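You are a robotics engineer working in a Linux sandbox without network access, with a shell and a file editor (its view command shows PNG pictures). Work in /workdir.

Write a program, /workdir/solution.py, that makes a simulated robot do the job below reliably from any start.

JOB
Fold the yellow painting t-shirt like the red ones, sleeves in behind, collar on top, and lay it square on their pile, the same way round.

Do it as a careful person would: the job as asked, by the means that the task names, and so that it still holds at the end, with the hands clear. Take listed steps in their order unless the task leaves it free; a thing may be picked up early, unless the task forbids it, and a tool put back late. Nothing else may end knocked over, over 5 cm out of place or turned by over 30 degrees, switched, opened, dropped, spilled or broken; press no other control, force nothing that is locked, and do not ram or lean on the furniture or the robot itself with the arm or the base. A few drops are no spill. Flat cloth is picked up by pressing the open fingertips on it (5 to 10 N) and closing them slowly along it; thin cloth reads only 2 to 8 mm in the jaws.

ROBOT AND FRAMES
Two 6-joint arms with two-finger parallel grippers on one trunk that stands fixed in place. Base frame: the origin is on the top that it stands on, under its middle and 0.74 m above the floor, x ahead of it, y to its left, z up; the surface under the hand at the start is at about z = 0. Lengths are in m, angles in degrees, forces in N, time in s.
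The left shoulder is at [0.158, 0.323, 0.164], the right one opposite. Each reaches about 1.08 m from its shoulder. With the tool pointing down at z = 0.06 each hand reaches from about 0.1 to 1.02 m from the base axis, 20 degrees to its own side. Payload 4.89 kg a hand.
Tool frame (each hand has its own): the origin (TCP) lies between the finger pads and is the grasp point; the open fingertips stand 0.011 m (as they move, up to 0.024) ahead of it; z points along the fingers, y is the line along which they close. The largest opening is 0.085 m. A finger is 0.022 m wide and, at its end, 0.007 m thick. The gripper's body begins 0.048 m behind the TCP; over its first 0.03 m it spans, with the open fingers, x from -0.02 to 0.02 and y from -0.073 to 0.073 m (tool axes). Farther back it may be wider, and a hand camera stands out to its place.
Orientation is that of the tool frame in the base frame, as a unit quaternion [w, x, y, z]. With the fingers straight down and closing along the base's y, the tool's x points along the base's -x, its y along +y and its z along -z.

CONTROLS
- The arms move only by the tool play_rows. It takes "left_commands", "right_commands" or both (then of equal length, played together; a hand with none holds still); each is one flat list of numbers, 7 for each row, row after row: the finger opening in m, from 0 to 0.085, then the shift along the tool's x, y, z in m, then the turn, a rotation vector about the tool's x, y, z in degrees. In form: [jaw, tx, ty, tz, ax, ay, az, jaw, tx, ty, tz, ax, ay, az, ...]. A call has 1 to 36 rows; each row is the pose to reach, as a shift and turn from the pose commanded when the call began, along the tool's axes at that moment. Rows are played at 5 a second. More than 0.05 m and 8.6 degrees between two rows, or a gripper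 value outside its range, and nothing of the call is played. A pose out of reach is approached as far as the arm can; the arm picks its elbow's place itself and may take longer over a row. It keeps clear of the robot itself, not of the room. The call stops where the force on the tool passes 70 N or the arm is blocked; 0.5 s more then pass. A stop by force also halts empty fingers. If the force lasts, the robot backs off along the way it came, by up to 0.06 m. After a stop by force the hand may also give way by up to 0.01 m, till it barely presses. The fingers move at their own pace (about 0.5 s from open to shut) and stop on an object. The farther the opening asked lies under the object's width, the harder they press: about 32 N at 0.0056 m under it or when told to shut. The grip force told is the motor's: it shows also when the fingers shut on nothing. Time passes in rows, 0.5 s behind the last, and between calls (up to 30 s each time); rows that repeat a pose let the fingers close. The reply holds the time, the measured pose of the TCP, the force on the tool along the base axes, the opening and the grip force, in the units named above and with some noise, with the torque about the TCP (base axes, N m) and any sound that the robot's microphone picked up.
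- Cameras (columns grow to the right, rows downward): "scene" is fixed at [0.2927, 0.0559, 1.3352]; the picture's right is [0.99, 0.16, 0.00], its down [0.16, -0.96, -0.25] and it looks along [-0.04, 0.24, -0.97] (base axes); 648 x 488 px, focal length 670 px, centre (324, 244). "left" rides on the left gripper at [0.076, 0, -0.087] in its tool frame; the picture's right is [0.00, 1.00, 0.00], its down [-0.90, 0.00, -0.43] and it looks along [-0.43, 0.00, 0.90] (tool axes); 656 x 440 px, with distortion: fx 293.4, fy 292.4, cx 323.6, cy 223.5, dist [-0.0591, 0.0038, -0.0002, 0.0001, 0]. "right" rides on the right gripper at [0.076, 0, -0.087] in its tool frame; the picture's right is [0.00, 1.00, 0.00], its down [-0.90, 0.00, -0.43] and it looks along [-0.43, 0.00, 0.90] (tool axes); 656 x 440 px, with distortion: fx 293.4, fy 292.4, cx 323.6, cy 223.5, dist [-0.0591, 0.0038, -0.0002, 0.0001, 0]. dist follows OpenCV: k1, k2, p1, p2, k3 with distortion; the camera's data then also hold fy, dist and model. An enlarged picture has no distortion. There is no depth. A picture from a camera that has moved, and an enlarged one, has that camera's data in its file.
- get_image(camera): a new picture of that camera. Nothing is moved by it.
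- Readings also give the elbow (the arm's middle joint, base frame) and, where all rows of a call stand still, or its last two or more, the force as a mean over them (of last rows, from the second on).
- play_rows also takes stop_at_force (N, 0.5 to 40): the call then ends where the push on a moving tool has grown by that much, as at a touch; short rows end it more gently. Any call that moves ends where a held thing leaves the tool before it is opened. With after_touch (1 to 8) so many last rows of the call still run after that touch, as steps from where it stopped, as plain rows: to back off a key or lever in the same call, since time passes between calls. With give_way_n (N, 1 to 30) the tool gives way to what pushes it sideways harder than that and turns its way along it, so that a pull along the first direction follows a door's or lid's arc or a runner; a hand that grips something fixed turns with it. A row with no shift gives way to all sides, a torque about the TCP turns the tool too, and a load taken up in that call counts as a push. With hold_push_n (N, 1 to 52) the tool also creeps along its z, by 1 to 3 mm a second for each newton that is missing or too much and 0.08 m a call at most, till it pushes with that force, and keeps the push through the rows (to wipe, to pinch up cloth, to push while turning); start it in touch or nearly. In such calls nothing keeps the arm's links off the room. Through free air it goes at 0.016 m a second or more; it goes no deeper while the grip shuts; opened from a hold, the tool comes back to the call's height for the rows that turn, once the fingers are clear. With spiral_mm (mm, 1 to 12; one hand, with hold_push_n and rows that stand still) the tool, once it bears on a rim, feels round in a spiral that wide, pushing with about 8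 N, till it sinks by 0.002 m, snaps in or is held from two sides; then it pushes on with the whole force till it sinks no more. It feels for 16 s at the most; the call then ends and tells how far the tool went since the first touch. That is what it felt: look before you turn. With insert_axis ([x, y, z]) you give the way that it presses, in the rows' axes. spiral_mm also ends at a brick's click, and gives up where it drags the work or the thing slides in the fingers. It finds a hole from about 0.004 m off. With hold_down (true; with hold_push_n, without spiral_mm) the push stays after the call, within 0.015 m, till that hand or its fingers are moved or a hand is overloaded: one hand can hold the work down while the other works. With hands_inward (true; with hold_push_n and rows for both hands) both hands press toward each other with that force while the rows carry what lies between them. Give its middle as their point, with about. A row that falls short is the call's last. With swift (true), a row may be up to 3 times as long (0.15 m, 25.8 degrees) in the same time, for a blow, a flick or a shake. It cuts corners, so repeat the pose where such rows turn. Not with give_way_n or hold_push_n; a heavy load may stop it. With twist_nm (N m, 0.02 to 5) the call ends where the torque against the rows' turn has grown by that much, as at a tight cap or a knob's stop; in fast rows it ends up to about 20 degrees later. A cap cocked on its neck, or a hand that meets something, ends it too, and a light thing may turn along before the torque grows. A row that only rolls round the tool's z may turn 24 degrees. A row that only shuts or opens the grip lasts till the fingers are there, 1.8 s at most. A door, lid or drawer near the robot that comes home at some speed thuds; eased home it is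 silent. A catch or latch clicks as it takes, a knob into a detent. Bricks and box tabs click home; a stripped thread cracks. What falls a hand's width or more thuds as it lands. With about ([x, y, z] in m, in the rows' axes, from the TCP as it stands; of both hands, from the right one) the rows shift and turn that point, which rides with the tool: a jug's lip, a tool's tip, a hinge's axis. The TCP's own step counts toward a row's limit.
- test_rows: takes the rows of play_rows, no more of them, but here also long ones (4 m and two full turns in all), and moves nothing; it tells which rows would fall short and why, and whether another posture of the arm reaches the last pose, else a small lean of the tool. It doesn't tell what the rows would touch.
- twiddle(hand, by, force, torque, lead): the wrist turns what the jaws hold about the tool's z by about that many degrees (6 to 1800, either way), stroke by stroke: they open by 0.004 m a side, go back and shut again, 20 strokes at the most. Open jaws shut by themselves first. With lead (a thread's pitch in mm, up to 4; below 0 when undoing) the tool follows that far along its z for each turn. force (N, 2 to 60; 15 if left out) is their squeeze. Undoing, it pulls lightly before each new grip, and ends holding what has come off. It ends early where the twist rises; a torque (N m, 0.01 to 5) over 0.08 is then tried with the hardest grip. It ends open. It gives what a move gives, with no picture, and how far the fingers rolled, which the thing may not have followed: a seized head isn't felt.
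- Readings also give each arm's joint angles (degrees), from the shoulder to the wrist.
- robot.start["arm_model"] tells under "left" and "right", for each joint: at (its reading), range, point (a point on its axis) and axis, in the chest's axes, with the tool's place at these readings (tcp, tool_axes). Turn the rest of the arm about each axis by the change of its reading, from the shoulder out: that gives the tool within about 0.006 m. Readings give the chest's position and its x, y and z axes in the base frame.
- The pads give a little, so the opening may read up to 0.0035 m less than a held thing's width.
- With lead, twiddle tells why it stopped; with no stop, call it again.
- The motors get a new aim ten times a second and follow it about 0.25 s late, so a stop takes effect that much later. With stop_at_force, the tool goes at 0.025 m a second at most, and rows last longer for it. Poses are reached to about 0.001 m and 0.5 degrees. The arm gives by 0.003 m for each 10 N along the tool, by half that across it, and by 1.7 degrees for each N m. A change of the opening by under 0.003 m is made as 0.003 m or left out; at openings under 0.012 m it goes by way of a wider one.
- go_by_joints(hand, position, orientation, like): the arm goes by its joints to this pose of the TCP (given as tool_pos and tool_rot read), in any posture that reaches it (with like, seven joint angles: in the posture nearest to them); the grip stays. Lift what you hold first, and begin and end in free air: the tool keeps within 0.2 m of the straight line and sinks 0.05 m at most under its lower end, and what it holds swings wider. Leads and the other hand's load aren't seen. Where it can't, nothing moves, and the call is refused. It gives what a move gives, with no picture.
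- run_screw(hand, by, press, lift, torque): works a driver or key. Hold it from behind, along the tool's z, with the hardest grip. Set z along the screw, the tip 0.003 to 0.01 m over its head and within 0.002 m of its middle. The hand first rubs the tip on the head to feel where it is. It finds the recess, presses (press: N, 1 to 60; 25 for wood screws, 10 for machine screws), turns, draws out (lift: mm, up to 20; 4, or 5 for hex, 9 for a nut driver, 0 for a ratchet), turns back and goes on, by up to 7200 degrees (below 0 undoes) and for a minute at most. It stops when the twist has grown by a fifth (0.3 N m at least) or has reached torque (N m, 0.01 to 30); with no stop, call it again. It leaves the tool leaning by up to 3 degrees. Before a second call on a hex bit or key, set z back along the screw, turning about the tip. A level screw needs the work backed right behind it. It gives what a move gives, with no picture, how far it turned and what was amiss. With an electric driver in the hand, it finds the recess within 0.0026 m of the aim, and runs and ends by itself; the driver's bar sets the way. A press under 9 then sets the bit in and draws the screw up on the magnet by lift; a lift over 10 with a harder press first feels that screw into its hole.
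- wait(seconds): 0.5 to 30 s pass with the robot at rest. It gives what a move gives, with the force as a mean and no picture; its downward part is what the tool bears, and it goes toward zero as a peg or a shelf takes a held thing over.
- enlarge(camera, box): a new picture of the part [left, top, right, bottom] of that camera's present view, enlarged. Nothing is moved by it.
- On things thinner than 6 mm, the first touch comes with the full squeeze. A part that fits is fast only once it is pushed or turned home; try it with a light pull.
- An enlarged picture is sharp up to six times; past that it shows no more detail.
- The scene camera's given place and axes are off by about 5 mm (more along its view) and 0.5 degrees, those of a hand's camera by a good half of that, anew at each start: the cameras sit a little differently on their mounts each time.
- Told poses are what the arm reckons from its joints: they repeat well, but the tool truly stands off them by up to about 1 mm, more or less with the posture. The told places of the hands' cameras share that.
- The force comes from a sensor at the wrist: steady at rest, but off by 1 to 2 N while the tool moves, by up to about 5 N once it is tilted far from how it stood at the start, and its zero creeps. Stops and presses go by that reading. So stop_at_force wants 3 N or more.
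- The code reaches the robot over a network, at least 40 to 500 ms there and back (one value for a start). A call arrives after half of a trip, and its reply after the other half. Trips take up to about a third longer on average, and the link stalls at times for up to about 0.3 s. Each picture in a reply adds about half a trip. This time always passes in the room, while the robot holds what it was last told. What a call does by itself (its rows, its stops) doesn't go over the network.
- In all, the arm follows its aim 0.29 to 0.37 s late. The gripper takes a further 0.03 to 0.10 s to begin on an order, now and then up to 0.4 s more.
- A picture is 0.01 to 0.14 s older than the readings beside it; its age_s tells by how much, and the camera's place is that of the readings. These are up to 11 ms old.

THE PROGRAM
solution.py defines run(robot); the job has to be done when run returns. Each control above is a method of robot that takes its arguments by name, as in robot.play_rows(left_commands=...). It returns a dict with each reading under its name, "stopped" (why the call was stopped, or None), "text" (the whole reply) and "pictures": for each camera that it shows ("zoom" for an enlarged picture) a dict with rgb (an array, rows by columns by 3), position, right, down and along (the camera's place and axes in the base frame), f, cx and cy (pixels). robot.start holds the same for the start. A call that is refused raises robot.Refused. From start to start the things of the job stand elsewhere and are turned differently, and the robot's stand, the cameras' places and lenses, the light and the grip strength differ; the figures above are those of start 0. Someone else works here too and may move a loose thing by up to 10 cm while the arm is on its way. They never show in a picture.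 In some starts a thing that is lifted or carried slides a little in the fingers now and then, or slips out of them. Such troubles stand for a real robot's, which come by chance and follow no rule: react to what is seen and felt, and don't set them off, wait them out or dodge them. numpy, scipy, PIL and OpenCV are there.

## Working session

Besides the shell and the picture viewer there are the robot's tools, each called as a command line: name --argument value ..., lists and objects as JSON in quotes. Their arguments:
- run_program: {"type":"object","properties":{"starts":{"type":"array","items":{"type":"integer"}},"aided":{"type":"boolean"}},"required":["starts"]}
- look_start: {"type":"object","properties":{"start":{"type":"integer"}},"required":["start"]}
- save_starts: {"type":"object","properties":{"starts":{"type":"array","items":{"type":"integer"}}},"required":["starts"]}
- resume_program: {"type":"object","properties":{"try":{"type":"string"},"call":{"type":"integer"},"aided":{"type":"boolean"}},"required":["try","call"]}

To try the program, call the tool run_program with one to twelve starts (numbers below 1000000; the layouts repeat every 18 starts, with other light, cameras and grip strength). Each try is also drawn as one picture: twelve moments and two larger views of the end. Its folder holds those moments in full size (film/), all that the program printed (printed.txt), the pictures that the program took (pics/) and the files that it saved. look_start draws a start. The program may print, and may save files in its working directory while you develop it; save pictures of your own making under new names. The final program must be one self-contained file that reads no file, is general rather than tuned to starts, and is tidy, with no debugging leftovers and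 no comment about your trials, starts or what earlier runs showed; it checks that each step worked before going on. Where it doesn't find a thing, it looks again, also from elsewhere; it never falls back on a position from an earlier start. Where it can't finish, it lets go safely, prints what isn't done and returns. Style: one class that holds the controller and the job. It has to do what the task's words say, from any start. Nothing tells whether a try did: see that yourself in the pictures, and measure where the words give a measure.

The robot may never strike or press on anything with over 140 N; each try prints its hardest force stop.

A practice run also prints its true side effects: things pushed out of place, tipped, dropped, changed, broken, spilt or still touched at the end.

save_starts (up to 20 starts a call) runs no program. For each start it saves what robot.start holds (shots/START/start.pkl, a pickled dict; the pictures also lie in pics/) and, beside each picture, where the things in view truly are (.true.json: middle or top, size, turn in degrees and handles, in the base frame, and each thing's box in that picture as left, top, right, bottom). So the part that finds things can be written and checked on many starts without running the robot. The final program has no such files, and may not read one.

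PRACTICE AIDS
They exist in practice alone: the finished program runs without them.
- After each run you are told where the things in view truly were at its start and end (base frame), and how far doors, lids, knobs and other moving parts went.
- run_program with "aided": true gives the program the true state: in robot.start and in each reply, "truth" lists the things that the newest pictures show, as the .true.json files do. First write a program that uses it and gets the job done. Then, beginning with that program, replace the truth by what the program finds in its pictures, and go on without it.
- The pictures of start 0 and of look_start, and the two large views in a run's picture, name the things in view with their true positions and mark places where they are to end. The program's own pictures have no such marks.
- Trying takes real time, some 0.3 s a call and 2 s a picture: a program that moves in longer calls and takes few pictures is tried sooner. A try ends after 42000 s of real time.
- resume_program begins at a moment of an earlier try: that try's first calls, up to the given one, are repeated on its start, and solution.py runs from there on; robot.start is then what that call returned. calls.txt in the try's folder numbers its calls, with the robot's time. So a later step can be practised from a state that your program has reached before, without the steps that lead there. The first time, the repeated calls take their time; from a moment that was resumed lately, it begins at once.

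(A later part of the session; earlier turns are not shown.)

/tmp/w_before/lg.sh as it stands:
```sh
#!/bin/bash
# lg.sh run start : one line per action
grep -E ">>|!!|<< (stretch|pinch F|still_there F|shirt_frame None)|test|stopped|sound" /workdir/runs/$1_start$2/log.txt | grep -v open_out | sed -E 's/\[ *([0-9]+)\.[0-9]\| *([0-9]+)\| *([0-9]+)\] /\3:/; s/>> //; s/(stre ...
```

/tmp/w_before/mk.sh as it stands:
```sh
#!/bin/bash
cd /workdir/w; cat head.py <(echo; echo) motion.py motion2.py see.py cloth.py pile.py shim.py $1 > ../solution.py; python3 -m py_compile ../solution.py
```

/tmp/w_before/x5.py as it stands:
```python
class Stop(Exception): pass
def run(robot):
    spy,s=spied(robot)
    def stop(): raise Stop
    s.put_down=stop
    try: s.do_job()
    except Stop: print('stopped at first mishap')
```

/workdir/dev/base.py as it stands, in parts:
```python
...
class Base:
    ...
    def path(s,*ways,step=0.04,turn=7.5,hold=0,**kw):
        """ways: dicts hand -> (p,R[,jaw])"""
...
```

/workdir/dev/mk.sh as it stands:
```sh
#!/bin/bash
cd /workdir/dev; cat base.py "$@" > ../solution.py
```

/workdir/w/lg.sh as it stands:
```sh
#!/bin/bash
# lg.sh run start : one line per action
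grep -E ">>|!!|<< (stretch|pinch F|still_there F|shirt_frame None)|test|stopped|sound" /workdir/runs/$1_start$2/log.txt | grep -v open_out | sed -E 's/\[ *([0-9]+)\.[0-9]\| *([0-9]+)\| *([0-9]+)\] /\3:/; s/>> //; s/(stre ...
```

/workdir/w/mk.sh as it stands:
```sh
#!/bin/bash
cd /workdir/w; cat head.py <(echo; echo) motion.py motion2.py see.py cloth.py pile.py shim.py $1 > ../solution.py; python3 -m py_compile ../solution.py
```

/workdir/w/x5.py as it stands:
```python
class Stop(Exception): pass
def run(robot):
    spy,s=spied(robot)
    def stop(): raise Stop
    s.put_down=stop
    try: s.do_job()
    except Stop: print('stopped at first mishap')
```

```bash
cd /workdir/runs; for s in 0 1 3; do d=$(ls -d 02*_start$s | tail -1); echo $d; sed -E 's/\[\[(-?[0-9]+),(-?[0-9]+),(-?[0-9]+)\],\[(-?[0-9]+),(-?[0-9]+),(-?[0-9]+)\]\]/\1,\2,\3;\4,\5/g' $d/res.txt; grep test $d/log.txt | sed -E 's/.*test ([a-z]+).*\(row [0-9]+: ([^;]*).*/\1 \2/' | sort | uniq -c | sort -rn | head -5 | cut -c1-120; done
```

```text
028_start0
0.095 0 0 1 -180,0,0;180,12 | 1 -180,12,-0;180,0 | 1 -180,0,10;180,-0
0.095 0.04 -6 1 -185,0,-0;175,12 | 5 -6,12,-1;174,0 | 1 -186,1,10;174,-1
0.095 -0.03 9 1 -170,0,0;10,12 | 1 -171,0,0;189,0 | 1 -171,-2,10;189,2
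0.11 0 0 1 -180,0,0;180,12 | 1 -180,12,0;180,0 | 1 -180,0,10;180,-0
0.11 0.04 -6 1 -185,0,-0;175,0 | 9 -6,12,-1;174,0 | 1 -186,1,10;174,-1
0.11 -0.03 9 1 -170,0,0;10,12 | 1 -171,0,0;189,0 | 1 -171,-2,10;189,2
0.125 0 0 9 -180,0,0;180,12 | 9 -180,12,0;180,0 | 1 -180,0,10;180,-0
0.125 0.04 -6 1 -185,0,-0;175,0 | 1 -186,0,-0;174,0 | 1 -186,1,10;174,-1
0.125 -0.03 9 9 -170,0,0;10,12 | 1 -171,0,0;189,0 | 1 -171,-2,10;189,2
0.14 0 0 1 -180,0,0;180,0 | 1 -180,0,-0;180,0 | 1 -180,0,10;180,-0
0.14 0.04 -6 1 -185,0,-0;175,0 | 1 -6,0,-0;174,0 | 1 -186,1,10;174,-1
0.14 -0.03 9 5 -170,0,0;10,12 | 1 -171,0,0;189,0 | 1 -171,-2,10;189,2
     22 right the arm would meet the other arm
     18 left the arm would meet the other arm
028_start1
0.095 0 0 1 -180,0,0;180,0 | 1 -180,0,-0;180,0 | 1 -180,0,10;180,-0
0.095 0.04 -6 1 -185,0,-0;175,0 | 1 -186,0,-0;174,0 | 1 -186,1,10;174,-1
0.095 -0.03 9 1 -170,0,0;190,0 | 1 -171,0,0;189,0 | 1 -171,-2,10;189,2
0.11 0 0 1 -180,0,0;180,0 | 1 -180,0,0;180,0 | 1 -180,0,10;180,-0
0.11 0.04 -6 1 -185,0,-0;175,0 | 1 -186,0,-0;174,0 | 1 -186,1,10;174,-1
0.11 -0.03 9 1 -170,0,0;190,0 | 1 -171,0,0;189,0 | 1 -171,-2,10;189,2
0.125 0 0 1 -180,0,0;180,0 | 1 -180,0,0;180,0 | 1 -180,0,10;180,-0
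0.125 0.04 -6 1 -185,0,-0;175,0 | 1 -186,0,-0;174,0 | 1 -186,1,10;174,-1
0.125 -0.03 9 1 -170,0,0;190,0 | 1 -171,0,0;189,0 | 1 -171,-2,10;189,2
0.14 0 0 1 -180,0,0;180,0 | 1 -180,0,-0;180,0 | 1 -180,0,10;180,-0
0.14 0.04 -6 1 -185,0,-0;175,0 | 1 -6,0,-0;174,0 | 1 -186,1,10;174,-1
0.14 -0.03 9 1 -170,0,0;10,0 | 1 -171,0,0;189,0 | 1 -171,-2,10;189,2
028_start3
0.64 0 0 9 -180,12,0;180,0 | 9 -180,0,-0;180,12 | 1 -0,0,10;-0,-0
0.64 0.04 -6 9 -185,12,-1;175,0 | 1 -6,0,-0;174,0 | 1 -6,1,10;-6,-1
0.64 -0.03 9 1 -170,0,0;10,0 | 1 -171,0,0;189,12 | 1 9,-2,10;9,2
0.66 0 0 9 0,12,0;180,0 | 1 -180,0,0;180,0 | 1 -0,0,10;-0,-0
0.66 0.04 -6 9 -185,12,-1;175,0 | 1 -6,0,-0;174,0 | 1 -6,1,10;-6,-1
0.66 -0.03 9 1 10,0,0;10,0 | 1 -171,0,0;189,12 | 1 9,-2,10;9,2
0.68 0 0 1 -180,0,0;180,0 | 1 -180,0,0;180,0 | 1 -0,0,10;-0,-0
0.68 0.04 -6 9 -5,12,-1;175,0 | 1 -6,0,-0;-6,0 | 1 -6,1,10;-6,-1
0.68 -0.03 9 1 10,0,0;10,0 | 1 -171,0,0;9,12 | 0 NO
     40 right the arm would meet the other arm
      8 left the arm would meet the other arm
```

```bash
cd /workdir/w && ./mk.sh x5.py && cat > keep.py <<'EOF'
# keep small copies of a run's pictures
import sys,glob,os,cv2,shutil
for p in glob.glob('/workdir/runs/%s_*/pics/*.png'%sys.argv[1]):
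    q=p.replace('/runs/','/keep/').replace('/pics/','/'); os.makedirs(os.path.dirname(q),exist_ok=True)
    cv2.imwrite(q[:-4]+'.jpg',cv2.imread(p),[cv2.IMWRITE_JPEG_QUALITY,95]); shutil.copy(p[:-4]+'.json',q[:-4]+'.json')
EOF
```

```text
(no output)
```

run_program --starts '[126,127,129,131,134,135]' --aided true

```text
start 126: the program ran to its end; ended at 239 s after 133 calls; force stops 0; side effects: none; picture: runs/029_start126/film.png
truly, at the start (base frame, m): painting t-shirt middle [0.231, 0.147, 0.026], its own corners (two of the hem, then the upper outer ends) [[0.212, 0.146, 0.001], [0.266, 0.107, 0.001], [0.301, 0.082, 0.005], [0.141, 0.188, 0.001]], the middle of its top edge [0.277, 0.042, 0.001], 24% lying open; teal box left front ear middle [0.47, 0.622, 0.002], turned to -0.0 degrees (shut 90.0, open 0.0); teal box left side middle [0.382, 0.622, 0.002], turned to 0.0 degrees (shut 90.0, open 0.0); teal box front wall middle [0.468, 0.745, 0.002], turned to -0.0 degrees (shut 90.0, open 0.0); teal box middle [0.382, 0.745, 0.002], turned 90.0 degrees; teal box wall top middle [0.493, 0.745, 0.002], turned to -0.0 degrees (shut 90.0, open 0.0); teal box inner wall middle [0.517, 0.745, 0.002], turned to 0.0 degrees (shut 90.0, open 0.0); teal box left back ear middle [0.297, 0.622, 0.002], turned to 0.0 degrees (shut 90.0, open 0.0); teal box back wall middle [0.296, 0.745, 0.002], turned to -0.0 degrees (shut 90.0, open 0.0); teal box right front ear middle [0.47, 0.868, 0.002], turned to -0.0 degrees (shut 90.0, open 0.0); teal box right side middle [0.382, 0.868, 0.002], turned to 0.0 degrees (shut 90.0, open 0.0); folded red t-shirt middle [0.31, 0.433, 0.031], turned 85.0 degrees; teal box left lid wing middle [0.213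, 0.632, 0.002], turned to 0.0 degrees (shut 90.0, open 0.0); teal box lid middle [0.216, 0.745, 0.002], turned to -0.0 degrees (shut 90.0, open 0.0); teal box right back ear middle [0.297, 0.868, 0.002], turned to 0.0 degrees (shut 90.0, open 0.0); folded red t-shirt middle [0.3, 0.435, 0.01], turned 83.0 degrees
truly, at the end (base frame, m): painting t-shirt middle [0.336, 0.398, 0.056], its own corners (two of the hem, then the upper outer ends) [[0.256, 0.346, 0.053], [0.262, 0.515, 0.04], [0.261, 0.389, 0.053], [0.32, 0.429, 0.056]], the middle of its top edge [0.21, 0.378, 0.043], 30% lying open; folded red t-shirt middle [0.312, 0.399, 0.01], turned 86.0 degrees; teal box left side middle [0.382, 0.622, 0.002], turned to 0.0 degrees (shut 90.0, open 0.0); teal box left back ear middle [0.297, 0.622, 0.002], turned to 0.0 degrees (shut 90.0, open 0.0); teal box left front ear middle [0.47, 0.622, 0.002], turned to -0.0 degrees (shut 90.0, open 0.0); teal box left lid wing middle [0.213, 0.632, 0.002], turned to 0.0 degrees (shut 90.0, open 0.0)
truly, parts that move: teal box left front ear turns from 90 (shut) to 0 (open) degrees: -0 at the start, -0 to -0 on the way, -0 at the end; teal box left side turns from 90 (shut) to 0 (open) degrees: 0 at the start, 0 to 0 on the way, 0 at the end; teal box front wall turns from 90 (shut) to 0 (open) degrees: -0 at the start, -0 to -0 on the way, -0 at the end; teal box wall top turns from 90 (shut) to 0 (open) degrees: -0 at the start, -0 to -0 on the way, -0 at the end; teal box inner wall turns from 90 (shut) to 0 (open) degrees: 0 at the start, 0 to 0 on the way, 0 at the end; teal box left back ear turns from 90 (shut) to 0 (open) degrees: 0 at the start, 0 to 0 on the way, 0 at the end; teal box back wall turns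 from 90 (shut) to 0 (open) degrees: -0 at the start, -0 to -0 on the way, -0 at the end; teal box right front ear turns from 90 (shut) to 0 (open) degrees: -0 at the start, -0 to -0 on the way, -0 at the end
Starting over: the shirt does not lie square on the pile.
stopped at first mishap

start 127: the program ran to its end; ended at 249 s after 120 calls; force stops 0; side effects: none; picture: runs/029_start127/film.png
truly, at the start (base frame, m): painting t-shirt middle [0.223, 0.215, 0.026], its own corners (two of the hem, then the upper outer ends) [[0.209, 0.227, 0.001], [0.222, 0.161, 0.001], [0.231, 0.12, 0.005], [0.185, 0.306, 0.001]], the middle of its top edge [0.186, 0.106, 0.001], 24% lying open; folded red t-shirt middle [0.325, 0.494, 0.031], turned 61.0 degrees; folded red t-shirt middle [0.316, 0.491, 0.01], turned 58.0 degrees; teal box left side middle [0.332, 0.672, 0.002], turned to 0.0 degrees (shut 90.0, open 0.0); teal box left front ear middle [0.42, 0.672, 0.002], turned to -0.0 degrees (shut 90.0, open 0.0); teal box left back ear middle [0.247, 0.672, 0.002], turned to 0.0 degrees (shut 90.0, open 0.0); teal box left lid wing middle [0.163, 0.682, 0.002], turned to 0.0 degrees (shut 90.0, open 0.0); teal box middle [0.332, 0.795, 0.002], turned 90.0 degrees; teal box front wall middle [0.418, 0.795, 0.002], turned to -0.0 degrees (shut 90.0, open 0.0); teal box wall top middle [0.443, 0.795, 0.002], turned to -0.0 degrees (shut 90.0, open 0.0); teal box inner wall middle [0.467, 0.795, 0.002], turned to 0.0 degrees (shut 90.0, open 0.0); teal box back wall middle [0.246, 0.795, 0.002], turned to -0.0 degrees (shut 90.0, open 0.0); teal box lid middle [0.166, 0.795, 0.002], turned to -0.0 degrees (shut 90.0, open 0.0)
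truly, at the end (base frame, m): painting t-shirt middle [0.334, 0.491, 0.056], its own corners (two of the hem, then the upper outer ends) [[0.228, 0.459, 0.047], [0.348, 0.598, 0.053], [0.265, 0.52, 0.06], [0.333, 0.534, 0.053]], the middle of its top edge [0.222, 0.548, 0.043], 31% lying open; folded red t-shirt middle [0.325, 0.494, 0.031], turned 61.0 degrees; folded red t-shirt middle [0.316, 0.491, 0.01], turned 58.0 degrees; teal box left front ear middle [0.42, 0.672, 0.002], turned to -0.0 degrees (shut 90.0, open 0.0); teal box left side middle [0.332, 0.672, 0.002], turned to 0.0 degrees (shut 90.0, open 0.0); teal box left back ear middle [0.247, 0.672, 0.002], turned to 0.0 degrees (shut 90.0, open 0.0); teal box left lid wing middle [0.163, 0.682, 0.002], turned to 0.0 degrees (shut 90.0, open 0.0); teal box front wall middle [0.418, 0.795, 0.002], turned to -0.0 degrees (shut 90.0, open 0.0); teal box wall top middle [0.443, 0.795, 0.002], turned to -0.0 degrees (shut 90.0, open 0.0); teal box inner wall middle [0.467, 0.795, 0.002], turned to 0.0 degrees (shut 90.0, open 0.0); teal box middle [0.332, 0.795, 0.002], turned 90.0 degrees
truly, parts that move: teal box left side turns from 90 (shut) to 0 (open) degrees: 0 at the start, 0 to 0 on the way, 0 at the end; teal box left front ear turns from 90 (shut) to 0 (open) degrees: -0 at the start, -0 to -0 on the way, -0 at the end; teal box left back ear turns from 90 (shut) to 0 (open) degrees: 0 at the start, 0 to 0 on the way, 0 at the end; teal box left lid wing turns from 90 (shut) to 0 (open) degrees: 0 at the start, 0 to 0 on the way, 0 at the end; teal box front wall turns from 90 (shut) to 0 (open) degrees: -0 at the start, -0 to -0 on the way, -0 at the end; teal box wall top turns from 90 (shut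) to 0 (open) degrees: -0 at the start, -0 to -0 on the way, -0 at the end; teal box inner wall turns from 90 (shut) to 0 (open) degrees: 0 at the start, 0 to 0 on the way, 0 at the end; teal box back wall turns from 90 (shut) to 0 (open) degrees: -0 at the start, -0 to -0 on the way, -0 at the end

start 129: the program ran to its end; ended at 52 s after 85 calls; force stops 0; side effects: none; picture: runs/029_start129/film.png
truly, at the start (base frame, m): painting t-shirt middle [0.266, -0.272, 0.026], its own corners (two of the hem, then the upper outer ends) [[0.284, -0.278, 0.001], [0.248, -0.221, 0.001], [0.224, -0.186, 0.005], [0.335, -0.342, 0.001]], the middle of its top edge [0.261, -0.157, 0.001], 24% lying open; folded red t-shirt middle [0.269, -0.588, 0.031], turned -88.0 degrees; folded red t-shirt middle [0.279, -0.584, 0.01], turned -91.0 degrees; teal box left lid wing middle [0.288, -0.782, 0.002], turned to 0.0 degrees (shut 90.0, open 0.0); box leaflet middle [0.529, -0.935, 0.133], turned -90.0 degrees
truly, at the end (base frame, m): painting t-shirt middle [0.308, 0.067, 0.015], its own corners (two of the hem, then the upper outer ends) [[0.323, 0.029, 0.01], [0.377, -0.148, 0.011], [0.253, -0.1, 0.001], [0.323, 0.272, 0.001]], the middle of its top edge [0.313, 0.133, 0.006], 38% lying open; folded red t-shirt middle [0.269, -0.588, 0.031], turned -88.0 degrees; folded red t-shirt middle [0.279, -0.584, 0.01], turned -91.0 degrees
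truly, parts that move: teal box left lid wing turns from 90 (shut) to 0 (open) degrees: 0 at the start, 0 to 0 on the way, 0 at the end; teal box left back ear turns from 90 (shut) to 0 (open) degrees: 0 at the start, 0 to 0 on the way, 0 at the end; teal box left side turns from 90 (shut) to 0 (open) degrees: 0 at the start, 0 to 0 on the way, 0 at the end; teal box lid flap turns from 90 (shut) to 0 (open) degrees: 0 at the start, 0 to 0 on the way, 0 at the end; teal box lid turns from 90 (shut) to 0 (open) degrees: -0 at the start, -0 to -0 on the way, -0 at the end; teal box back wall turns from 90 (shut) to 0 (open) degrees: -0 at the start, -0 to -0 on the way, -0 at the end
Starting over: the arms find no way to spread the shirt.
stopped at first mishap

start 131: the program ran to its end; ended at 222 s after 111 calls; force stops 0; side effects: shirts was pushed out of place; picture: runs/029_start131/film.png
truly, at the start (base frame, m): painting t-shirt middle [0.312, 0.192, 0.026], its own corners (two of the hem, then the upper outer ends) [[0.293, 0.194, 0.001], [0.34, 0.146, 0.001], [0.37, 0.117, 0.005], [0.23, 0.247, 0.001]], the middle of its top edge [0.341, 0.08, 0.001], 24% lying open; teal box left front ear middle [0.47, 0.672, 0.002], turned to -0.0 degrees (shut 90.0, open 0.0); teal box left side middle [0.382, 0.672, 0.002], turned to 0.0 degrees (shut 90.0, open 0.0); folded red t-shirt middle [0.292, 0.461, 0.031], turned 93.0 degrees; folded red t-shirt middle [0.282, 0.456, 0.01], turned 90.0 degrees; teal box inner wall middle [0.517, 0.795, 0.002], turned to 0.0 degrees (shut 90.0, open 0.0); teal box wall top middle [0.493, 0.795, 0.002], turned to -0.0 degrees (shut 90.0, open 0.0); teal box left back ear middle [0.297,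 0.672, 0.002], turned to 0.0 degrees (shut 90.0, open 0.0); teal box front wall middle [0.468, 0.795, 0.002], turned to -0.0 degrees (shut 90.0, open 0.0); teal box middle [0.382, 0.795, 0.002], turned 90.0 degrees; teal box left lid wing middle [0.213, 0.682, 0.002], turned to 0.0 degrees (shut 90.0, open 0.0); teal box back wall middle [0.296, 0.795, 0.002], turned to -0.0 degrees (shut 90.0, open 0.0)
truly, at the end (base frame, m): painting t-shirt middle [0.403, 0.043, 0.016], its own corners (two of the hem, then the upper outer ends) [[0.461, -0.014, 0.014], [0.432, 0.138, 0.009], [0.434, 0.023, 0.019], [0.427, 0.098, 0.027]], the middle of its top edge [0.519, 0.054, 0.002], 27% lying open
truly, parts that move: teal box left front ear turns from 90 (shut) to 0 (open) degrees: -0 at the start, -0 to -0 on the way, -0 at the end; teal box left side turns from 90 (shut) to 0 (open) degrees: 0 at the start, 0 to 0 on the way, 0 at the end; teal box inner wall turns from 90 (shut) to 0 (open) degrees: 0 at the start, 0 to 0 on the way, 0 at the end; teal box wall top turns from 90 (shut) to 0 (open) degrees: -0 at the start, -0 to -0 on the way, -0 at the end; teal box left back ear turns from 90 (shut) to 0 (open) degrees: 0 at the start, 0 to 0 on the way, 0 at the end; teal box front wall turns from 90 (shut) to 0 (open) degrees: -0 at the start, -0 to -0 on the way, -0 at the end; teal box left lid wing turns from 90 (shut) to 0 (open) degrees: 0 at the start, 0 to 0 on the way, 0 at the end; teal box back wall turns from 90 (shut) to 0 (open) degrees: -0 at the start, -0 to -0 on the way, -0 at the end
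Starting over: the shirt is not folded neatly.
stopped at first mishap

start 134: the program ran to its end; ended at 579 s after 265 calls; force stops 0; side effects: none; picture: runs/029_start134/film.png
truly, at the start (base frame, m): painting t-shirt middle [0.301, 0.173, 0.026], its own corners (two of the hem, then the upper outer ends) [[0.283, 0.178, 0.001], [0.32, 0.123, 0.001], [0.344, 0.088, 0.005], [0.231, 0.242, 0.001]], the middle of its top edge [0.308, 0.058, 0.001], 24% lying open; folded red t-shirt middle [0.392, 0.479, 0.031], turned 92.0 degrees; teal box left front ear middle [0.47, 0.672, 0.002], turned to -0.0 degrees (shut 90.0, open 0.0); folded red t-shirt middle [0.382, 0.475, 0.01], turned 89.0 degrees; teal box left side middle [0.382, 0.672, 0.002], turned to 0.0 degrees (shut 90.0, open 0.0); teal box wall top middle [0.492, 0.795, 0.002], turned to -0.0 degrees (shut 90.0, open 0.0); teal box inner wall middle [0.517, 0.795, 0.002], turned to 0.0 degrees (shut 90.0, open 0.0); teal box front wall middle [0.467, 0.795, 0.002], turned to -0.0 degrees (shut 90.0, open 0.0); teal box left back ear middle [0.297, 0.672, 0.002], turned to 0.0 degrees (shut 90.0, open 0.0); teal box middle [0.382, 0.795, 0.002], turned 90.0 degrees; teal box back wall middle [0.296, 0.795, 0.002], turned to -0.0 degrees (shut 90.0, open 0.0)
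truly, at the end (base frame, m): painting t-shirt middle [0.36, -0.038, 0.015], its own corners (two of the hem, then the upper outer ends) [[0.366, -0.046, 0.009], [0.324, 0.184, 0.002], [0.38, 0.091, 0.004], [0.313, -0.279, 0.012]], the middle of its top edge [0.373, -0.057, 0.011], 43% lying open; folded red t-shirt middle [0.392, 0.479, 0.031], turned 92.0 degrees; folded red t-shirt middle [0.382, 0.475, 0.01], turned 89.0 degrees
truly, parts that move: teal box left front ear turns from 90 (shut) to 0 (open) degrees: -0 at the start, -0 to -0 on the way, -0 at the end; teal box left side turns from 90 (shut) to 0 (open) degrees: 0 at the start, 0 to 0 on the way, 0 at the end; teal box wall top turns from 90 (shut) to 0 (open) degrees: -0 at the start, -0 to -0 on the way, -0 at the end; teal box inner wall turns from 90 (shut) to 0 (open) degrees: 0 at the start, 0 to 0 on the way, 0 at the end; teal box front wall turns from 90 (shut) to 0 (open) degrees: -0 at the start, -0 to -0 on the way, -0 at the end; teal box left back ear turns from 90 (shut) to 0 (open) degrees: 0 at the start, 0 to 0 on the way, 0 at the end; teal box back wall turns from 90 (shut) to 0 (open) degrees: -0 at the start, -0 to -0 on the way, -0 at the end; teal box left lid wing turns from 90 (shut) to 0 (open) degrees: 0 at the start, 0 to 0 on the way, 0 at the end
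Not done: the yellow shirt does not lie folded on the pile.

start 135: the program ran to its end; ended at 212 s after 100 calls; force stops 0; side effects: none; picture: runs/029_start135/film.png
truly, at the start (base frame, m): painting t-shirt middle [0.335, 0.201, 0.026], its own corners (two of the hem, then the upper outer ends) [[0.319, 0.21, 0.001], [0.343, 0.148, 0.001], [0.359, 0.109, 0.005], [0.282, 0.284, 0.001]], the middle of its top edge [0.318, 0.087, 0.001], 24% lying open; teal box left front ear middle [0.47, 0.672, 0.002], turned to -0.0 degrees (shut 90.0, open 0.0); folded red t-shirt middle [0.336, 0.504, 0.031], turned 109.0 degrees; teal box left side middle [0.382, 0.672, 0.002], turned to 0.0 degrees (shut 90.0, open 0.0); folded red t-shirt middle [0.327, 0.494, 0.01], turned 106.0 degrees; teal box inner wall middle [0.517, 0.795, 0.002], turned to 0.0 degrees (shut 90.0, open 0.0); teal box wall top middle [0.493, 0.795, 0.002], turned to -0.0 degrees (shut 90.0, open 0.0); teal box front wall middle [0.468, 0.795, 0.002], turned to -0.0 degrees (shut 90.0, open 0.0); teal box left back ear middle [0.297, 0.672, 0.002], turned to 0.0 degrees (shut 90.0, open 0.0); teal box middle [0.382, 0.795, 0.002], turned 90.0 degrees; teal box back wall middle [0.296, 0.795, 0.002], turned to -0.0 degrees (shut 90.0, open 0.0)
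truly, at the end (base frame, m): painting t-shirt middle [0.408, 0.054, 0.016], its own corners (two of the hem, then the upper outer ends) [[0.512, -0.023, 0.013], [0.453, 0.139, 0.002], [0.45, 0.069, 0.014], [0.436, 0.108, 0.032]], the middle of its top edge [0.526, 0.053, 0.002], 28% lying open
truly, parts that move: teal box left front ear turns from 90 (shut) to 0 (open) degrees: -0 at the start, -0 to -0 on the way, -0 at the end; teal box left side turns from 90 (shut) to 0 (open) degrees: 0 at the start, 0 to 0 on the way, 0 at the end; teal box inner wall turns from 90 (shut) to 0 (open) degrees: 0 at the start, 0 to 0 on the way, 0 at the end; teal box wall top turns from 90 (shut) to 0 (open) degrees: -0 at the start, -0 to -0 on the way, -0 at the end; teal box front wall turns from 90 (shut) to 0 (open) degrees: -0 at the start, -0 to -0 on the way, -0 at the end; teal box left back ear turns from 90 (shut) to 0 (open) degrees: 0 at the start, 0 to 0 on the way, 0 at the end; teal box back wall turns from 90 (shut) to 0 (open) degrees: -0 at the start, -0 to -0 on the way, -0 at the end; teal box left lid wing turns from 90 (shut) to 0 (open) degrees: 0 at the start, 0 to 0 on the way, 0 at the end
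Starting over: the shirt is not folded neatly.
stopped at first mishap
```

```bash
cd /workdir/w && python3 keep.py 029; for s in 126 127 129 131 134 135; do echo "== $s"; ./lg.sh 029 $s 110 | sed -E 's/[0-9]+:test[^;]*;/t/g' | cut -c1-600; done; python3 h3.py 029:126 029:127 029:129 029:131 029:134 029:135 | grep fold_up | cut -c1-220; cp /tmp/m.png /tmp/m1.png; python3 g5.py 029:126 029:127 029:129 029:131 029:134 029:135
```

```text
== 126
7:trail;18:spread;29:stretch 0.432;34:spread;45:stretch 0.432;50:lay_by_hem;59:stretch 0.284;64:fold_side;t short by 0.023 m and 4.0 ;t short by 0.022 m and 4.0 ;t short by 0.023 m and 2.0 ;t short by 0.022 m and 2.0 ;t short by 0.023 m and 4.0 ;t short by 0.022 m and 4.0 ;t short by 0.023 m and 2.0 ;t short by 0.022 m and 2.0 ;83:fold_side;94:fold_up;105:stack;105:fetch_pile;108:slide;113:stack;113:fetch_pile;130:check_stack;133:!! check_stack the shirt does not lie square on the pile;
[238.9|1701|133] !
== 127
7:trail;18:spread;29:stretch 0.432;34:spread;45:stretch 0.432;50:lay_by_hem;60:stretch 0.273;65:fold_side;76:fold_side;87:fold_up;98:stack;98:fetch_pile;115:check_stack;118:return_pile;
[249.0|1628|120] r
== 129
10:trail;21:spread;t short by 0.006 m and;t short by 0.006 m and;t short by 0.006 m and;t short by 0.006 m and;t short by 0.006 m and;t short by 0.006 m and;t short by 0.006 m and;t short by 0.006 m and;t short by 0.006 m and;t short by 0.006 m and;t short by 0.006 m and;t short by 0.006 m and;t short by 0.006 m and;t short by 0.006 m and;t short by 0.006 m and;t short by 0.006 m and;t short by 0.006 m and;t short by 0.006 m and;t short by 0.006 m and;t short by 0.006 m and;t short by 0.006 m and;t short by 0.006 m and;t short by 0.006 m and;t short by 0.006 m and;t short by 0.006 m and;t shor
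[ 36.1| 294| 85] !
== 131
7:trail;18:spread;29:stretch 0.432;34:spread;45:stretch 0.432;50:lay_by_hem;59:stretch 0.264;64:fold_side;75:fold_side;86:fold_up;97:stack;97:fetch_pile;100:slide;105:stack;105:fetch_pile;111:!! stack the shirt is not folded neatly;
[221.8|1571|111] !
== 134
10:trail;21:spread;31:stretch 0.413;39:spread;44:rows 4 l[0.318 0.024 0.03 ] F[-0.1, 1.3, 5.7] w0.0307 r[ 0.205 -0.209  0.028] F[0.4, 0.4, 0.3] w0.0399 stop;47:stretch 0.264;52:trail;64:spread;76:stretch 0.46;81:spread;t short by 0.006 m and 1.;t short by 0.006 m and 1.;t short by 0.006 m and 1.;t short by 0.006 m and 1.;t short by 0.006 m and 1.;t short by 0.006 m and 1.;t short by 0.006 m and 1.;t short by 0.006 m and 1.;t short by 0.006 m and 1.;t short by 0.006 m and 1.;100:stretch 0.393;105:trail;117:spread;129:stretch 0.387;134:spread;145:stretch 0.409;150:trail;162:spread;174:stretch 0.
[579.4|4601|265] r
== 135
7:trail;18:spread;28:stretch 0.413;33:spread;43:stretch 0.413;48:lay_by_hem;56:stretch 0.255;61:fold_side;72:fold_side;83:fold_up;94:stack;94:fetch_pile;100:!! stack the shirt is not folded neatly;
[211.2|1452|100] !
029:126 fold_up x -0.019 0.424 hem [0.084, -0.076] mid [0.089, -0.075] .3 [0.092, -0.075] .36 [0.094, -0.072] [[0.004, 0.068], [0.008, -0.062], [0.396, 0.078], [0.399, -0.057]]
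029:127 fold_up x -0.01 0.419 hem [0.079, -0.085] mid [0.096, -0.076] .3 [0.101, -0.071] .36 [0.1, -0.072] [[0.011, 0.064], [0.016, -0.071], [0.375, 0.082], [0.381, -0.056]]
029:131 fold_up x -0.017 0.406 hem [0.083, -0.088] mid [0.097, -0.076] .3 [0.105, -0.067] .36 [0.105, -0.063] [[0.007, 0.065], [0.02, -0.076], [0.346, 0.094], [0.358, -0.049]]
029:135 fold_up x -0.024 0.403 hem [0.084, -0.082] mid [0.1, -0.067] .3 [0.106, -0.062] .36 [0.099, -0.057] [[-0.002, 0.069], [0.01, -0.07], [0.35, 0.098], [0.359, -0.045]]
029:126 table [[-0.01, 0.005], [0.002, 0.001]] gaps 0.0038 out 0.005
029:126 pile [  0.319   0.404 358.385] [[0.007, 0.008], [0.007, 0.025]] with red [[0.007, 0.008], [0.007, 0.025]] True out 0.037
029:127 table [[-0.009, -0.003], [0.001, 0.002]] gaps 0.0033 out 0.006
029:127 pile [  0.324   0.496 330.412] [[0.005, 0.007], [0.002, 0.012]] with red [[0.005, 0.007], [0.002, 0.012]] True out 0.032
029:131 table [[-0.004, 0.017], [0.001, 0.007]] gaps 0.0061 out 0.005
029:135 table [[-0.007, 0.02], [0.001, 0.002]] gaps 0.0065 out 0.016
```

View /tmp/m1.png

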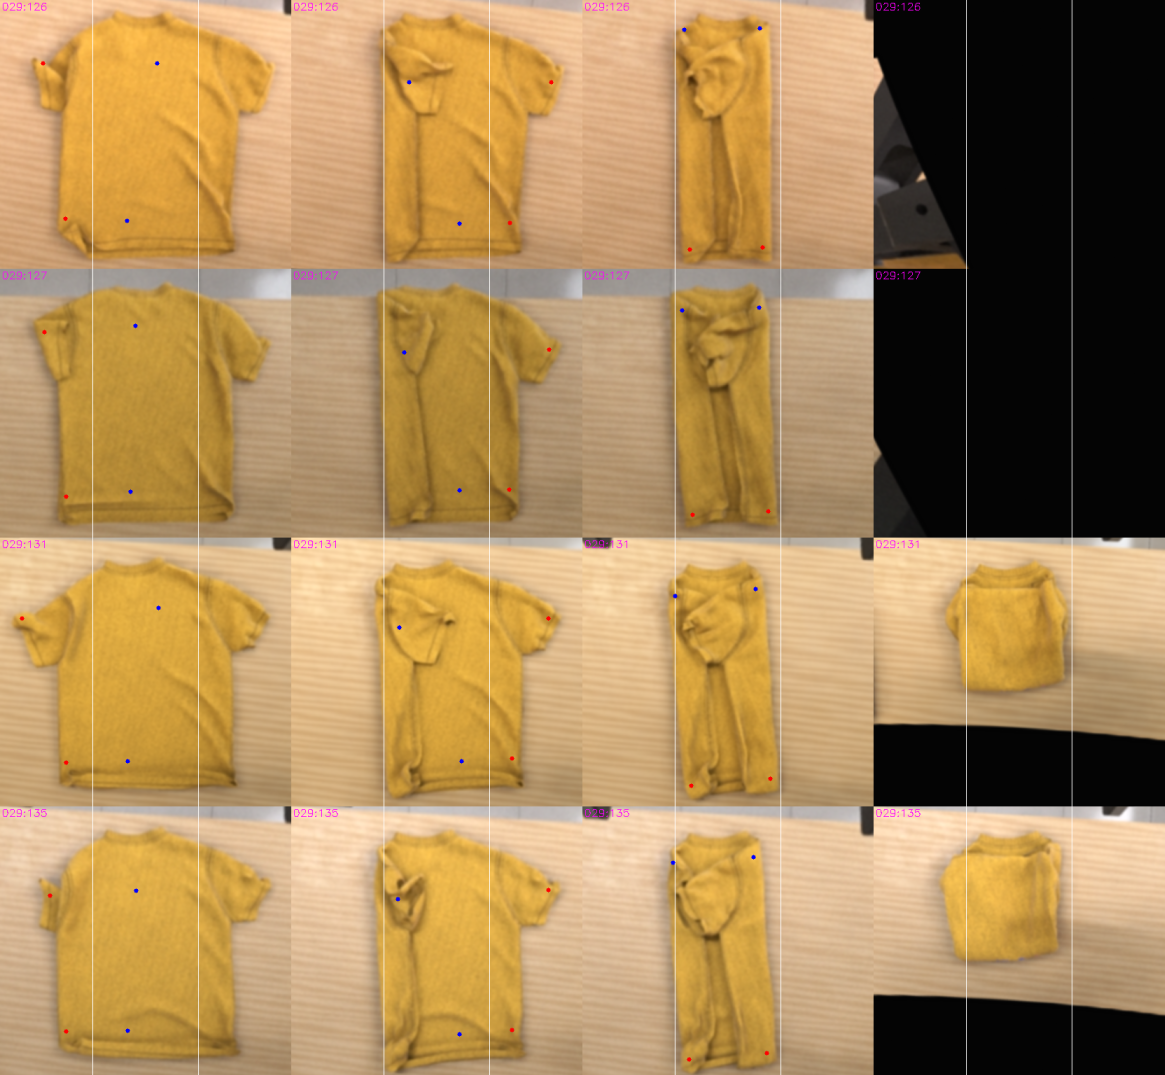

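View /tmp/m.png

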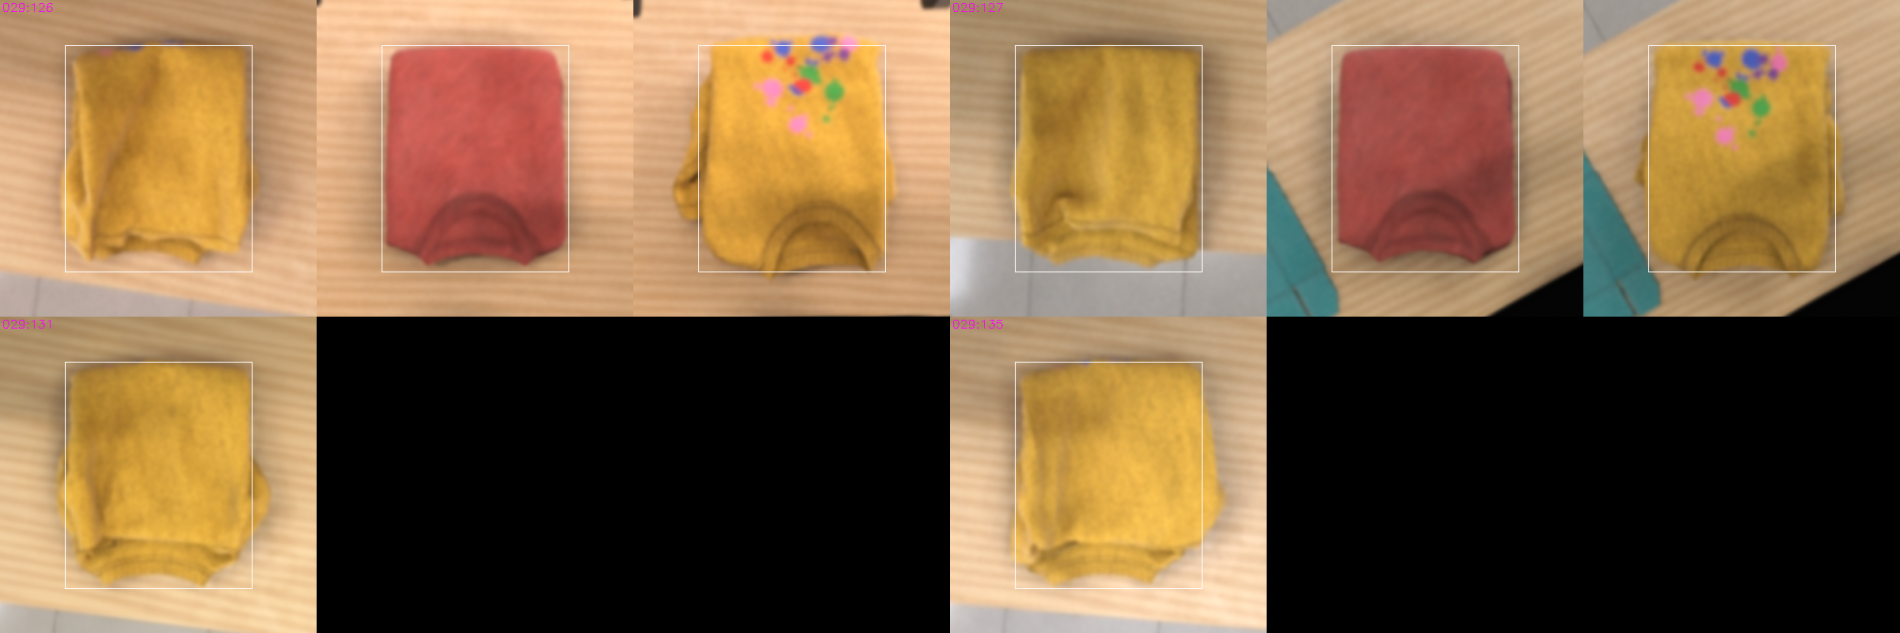

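```bash
cd /workdir/w && grep test ../runs/029_start129/log.txt | cut -c18-160 | sed -E 's/row [0-9, ]+\(row [0-9]+/row N(/' | sort | uniq -c | sort -rn | head -5; grep test ../runs/029_start129/log.txt | head -2;  sed -n '/ 31\] << stretch/,/ 52\] >> trail/p' ../runs/029_start134/log.txt | grep -v corners | cut -c1-200 | head -24; python3 sq.py 8 029:134:0:15 029:129
```

```text
     64 test right hand would fall short: row N(: the arm would meet the robot's body; short by 0.006 m and 0.0 degrees; another postur
[ 36.1| 274| 22] test right hand would fall short: row 18 (row 18: the arm would meet the robot's body; short by 0.006 m and 0.0 degrees; another postur
[ 36.1| 274| 23] test right hand would fall short: row 20 (row 20: the arm would meet the robot's body; short by 0.006 m and 0.0 degrees; another postur
[ 57.2| 555| 31] << stretch 0.41312499999999996
[ 60.6| 602| 32] rows 13 l[0.215 0.206 0.035] F[0.7, 0.0, -0.1] w0.0036 r[ 0.215 -0.206  0.035] F[0.6, 0.9, -0.2] w0.0069  
[ 62.8| 620| 33] rows 6 l[0.201 0.207 0.084] F[0.8, 0.5, -0.1] w0.0396 r[ 0.201 -0.207  0.085] F[0.5, 1.1, 0.1] w0.0399  
[ 62.8| 620| 33] >> open_out spread
[ 66.7| 625| 35] rows 15 l[0.397 0.    0.482] F[0.4, 0.4, 0.0] w0.0851 r[ 0.42  -0.42   0.224] F[0.4, 0.1, -0.4] w0.0399  
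[ 66.7| 626| 36] get_image left
[ 66.7| 626| 36]     own [[0.345, 0.025, 0.002], [0.228, 0.224, 0.008], [0.232, 0.199, 0.002], [0.212, -0.193, 0.008]] neck [0.336, -0.022, 0.008] open 0.34 top 0.038
[ 68.4| 627| 38] rows 3 l[0.318 0.    0.482] F[1.0, 0.0, -0.2] w0.0851  
[ 68.4| 627| 39] get_image left
[ 68.4| 627| 39] >> spread spread
[ 74.3| 631| 41] rows 24 l[0.317 0.024 0.104] F[0.3, 0.0, 0.4] w0.0403 r[ 0.208 -0.209  0.103] F[0.5, 0.9, 0.1] w0.0399  
[ 74.3| 632| 42] get_image left
[ 74.3| 632| 42] << still_there True
[ 75.8| 633| 43] rows 3 l[0.318 0.024 0.064] F[0.1, 0.4, 0.5] w0.0403 r[ 0.206 -0.209  0.064] F[0.2, 0.3, 0.0] w0.0399  
[ 78.6| 652| 44] rows 4 l[0.318 0.024 0.03 ] F[-0.1, 1.3, 5.7] w0.0307 r[ 0.205 -0.209  0.028] F[0.4, 0.4, 0.3] w0.0399 stopped in row 4 (left hand): the force on the tool changed by as much as was as
[ 95.8| 840| 45] rows 6 l[0.317 0.024 0.031] F[0.2, 0.0, 3.4] w0.005 r[ 0.206 -0.209  0.028] F[0.6, 0.8, 0.4] w0.005  
[ 95.8| 840| 45] << pinch True
[100.3| 895| 46] rows 18 l[0.507 0.131 0.422] F[0.1, -0.6, -0.5] w0.0043 r[ 0.51  -0.131  0.425] F[0.4, 1.1, -1.1] w0.0043  
[101.3| 906| 47] rows 1 l[0.507 0.14  0.422] F[0.5, -2.9, -0.2] w0.0043 r[ 0.51  -0.14   0.424] F[0.6, 3.0, -0.7] w0.0043  
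[101.3| 906| 47] << stretch 0.26458250698854
[104.7| 955| 48] rows 13 l[0.215 0.132 0.034] F[3.2, -0.7, 9.9] w0.0043 r[ 0.216 -0.132  0.035] F[0.6, 1.4, -0.1] w0.0043  
[107.8| 989| 49] rows 6 l[0.194 0.133 0.08 ] F[0.0, 0.1, -1.1] w0.0403 r[ 0.195 -0.132  0.085] F[0.7, 0.4, -0.3] w0.0409  
[107.8| 989| 49] >> open_out bunched
[111.7| 993| 51] rows 15 l[0.394 0.002 0.481] F[0.8, 0.6, -0.3] w0.0851 r[ 0.419 -0.421  0.224] F[0.1, 0.8, -0.1] w0.0403  
```

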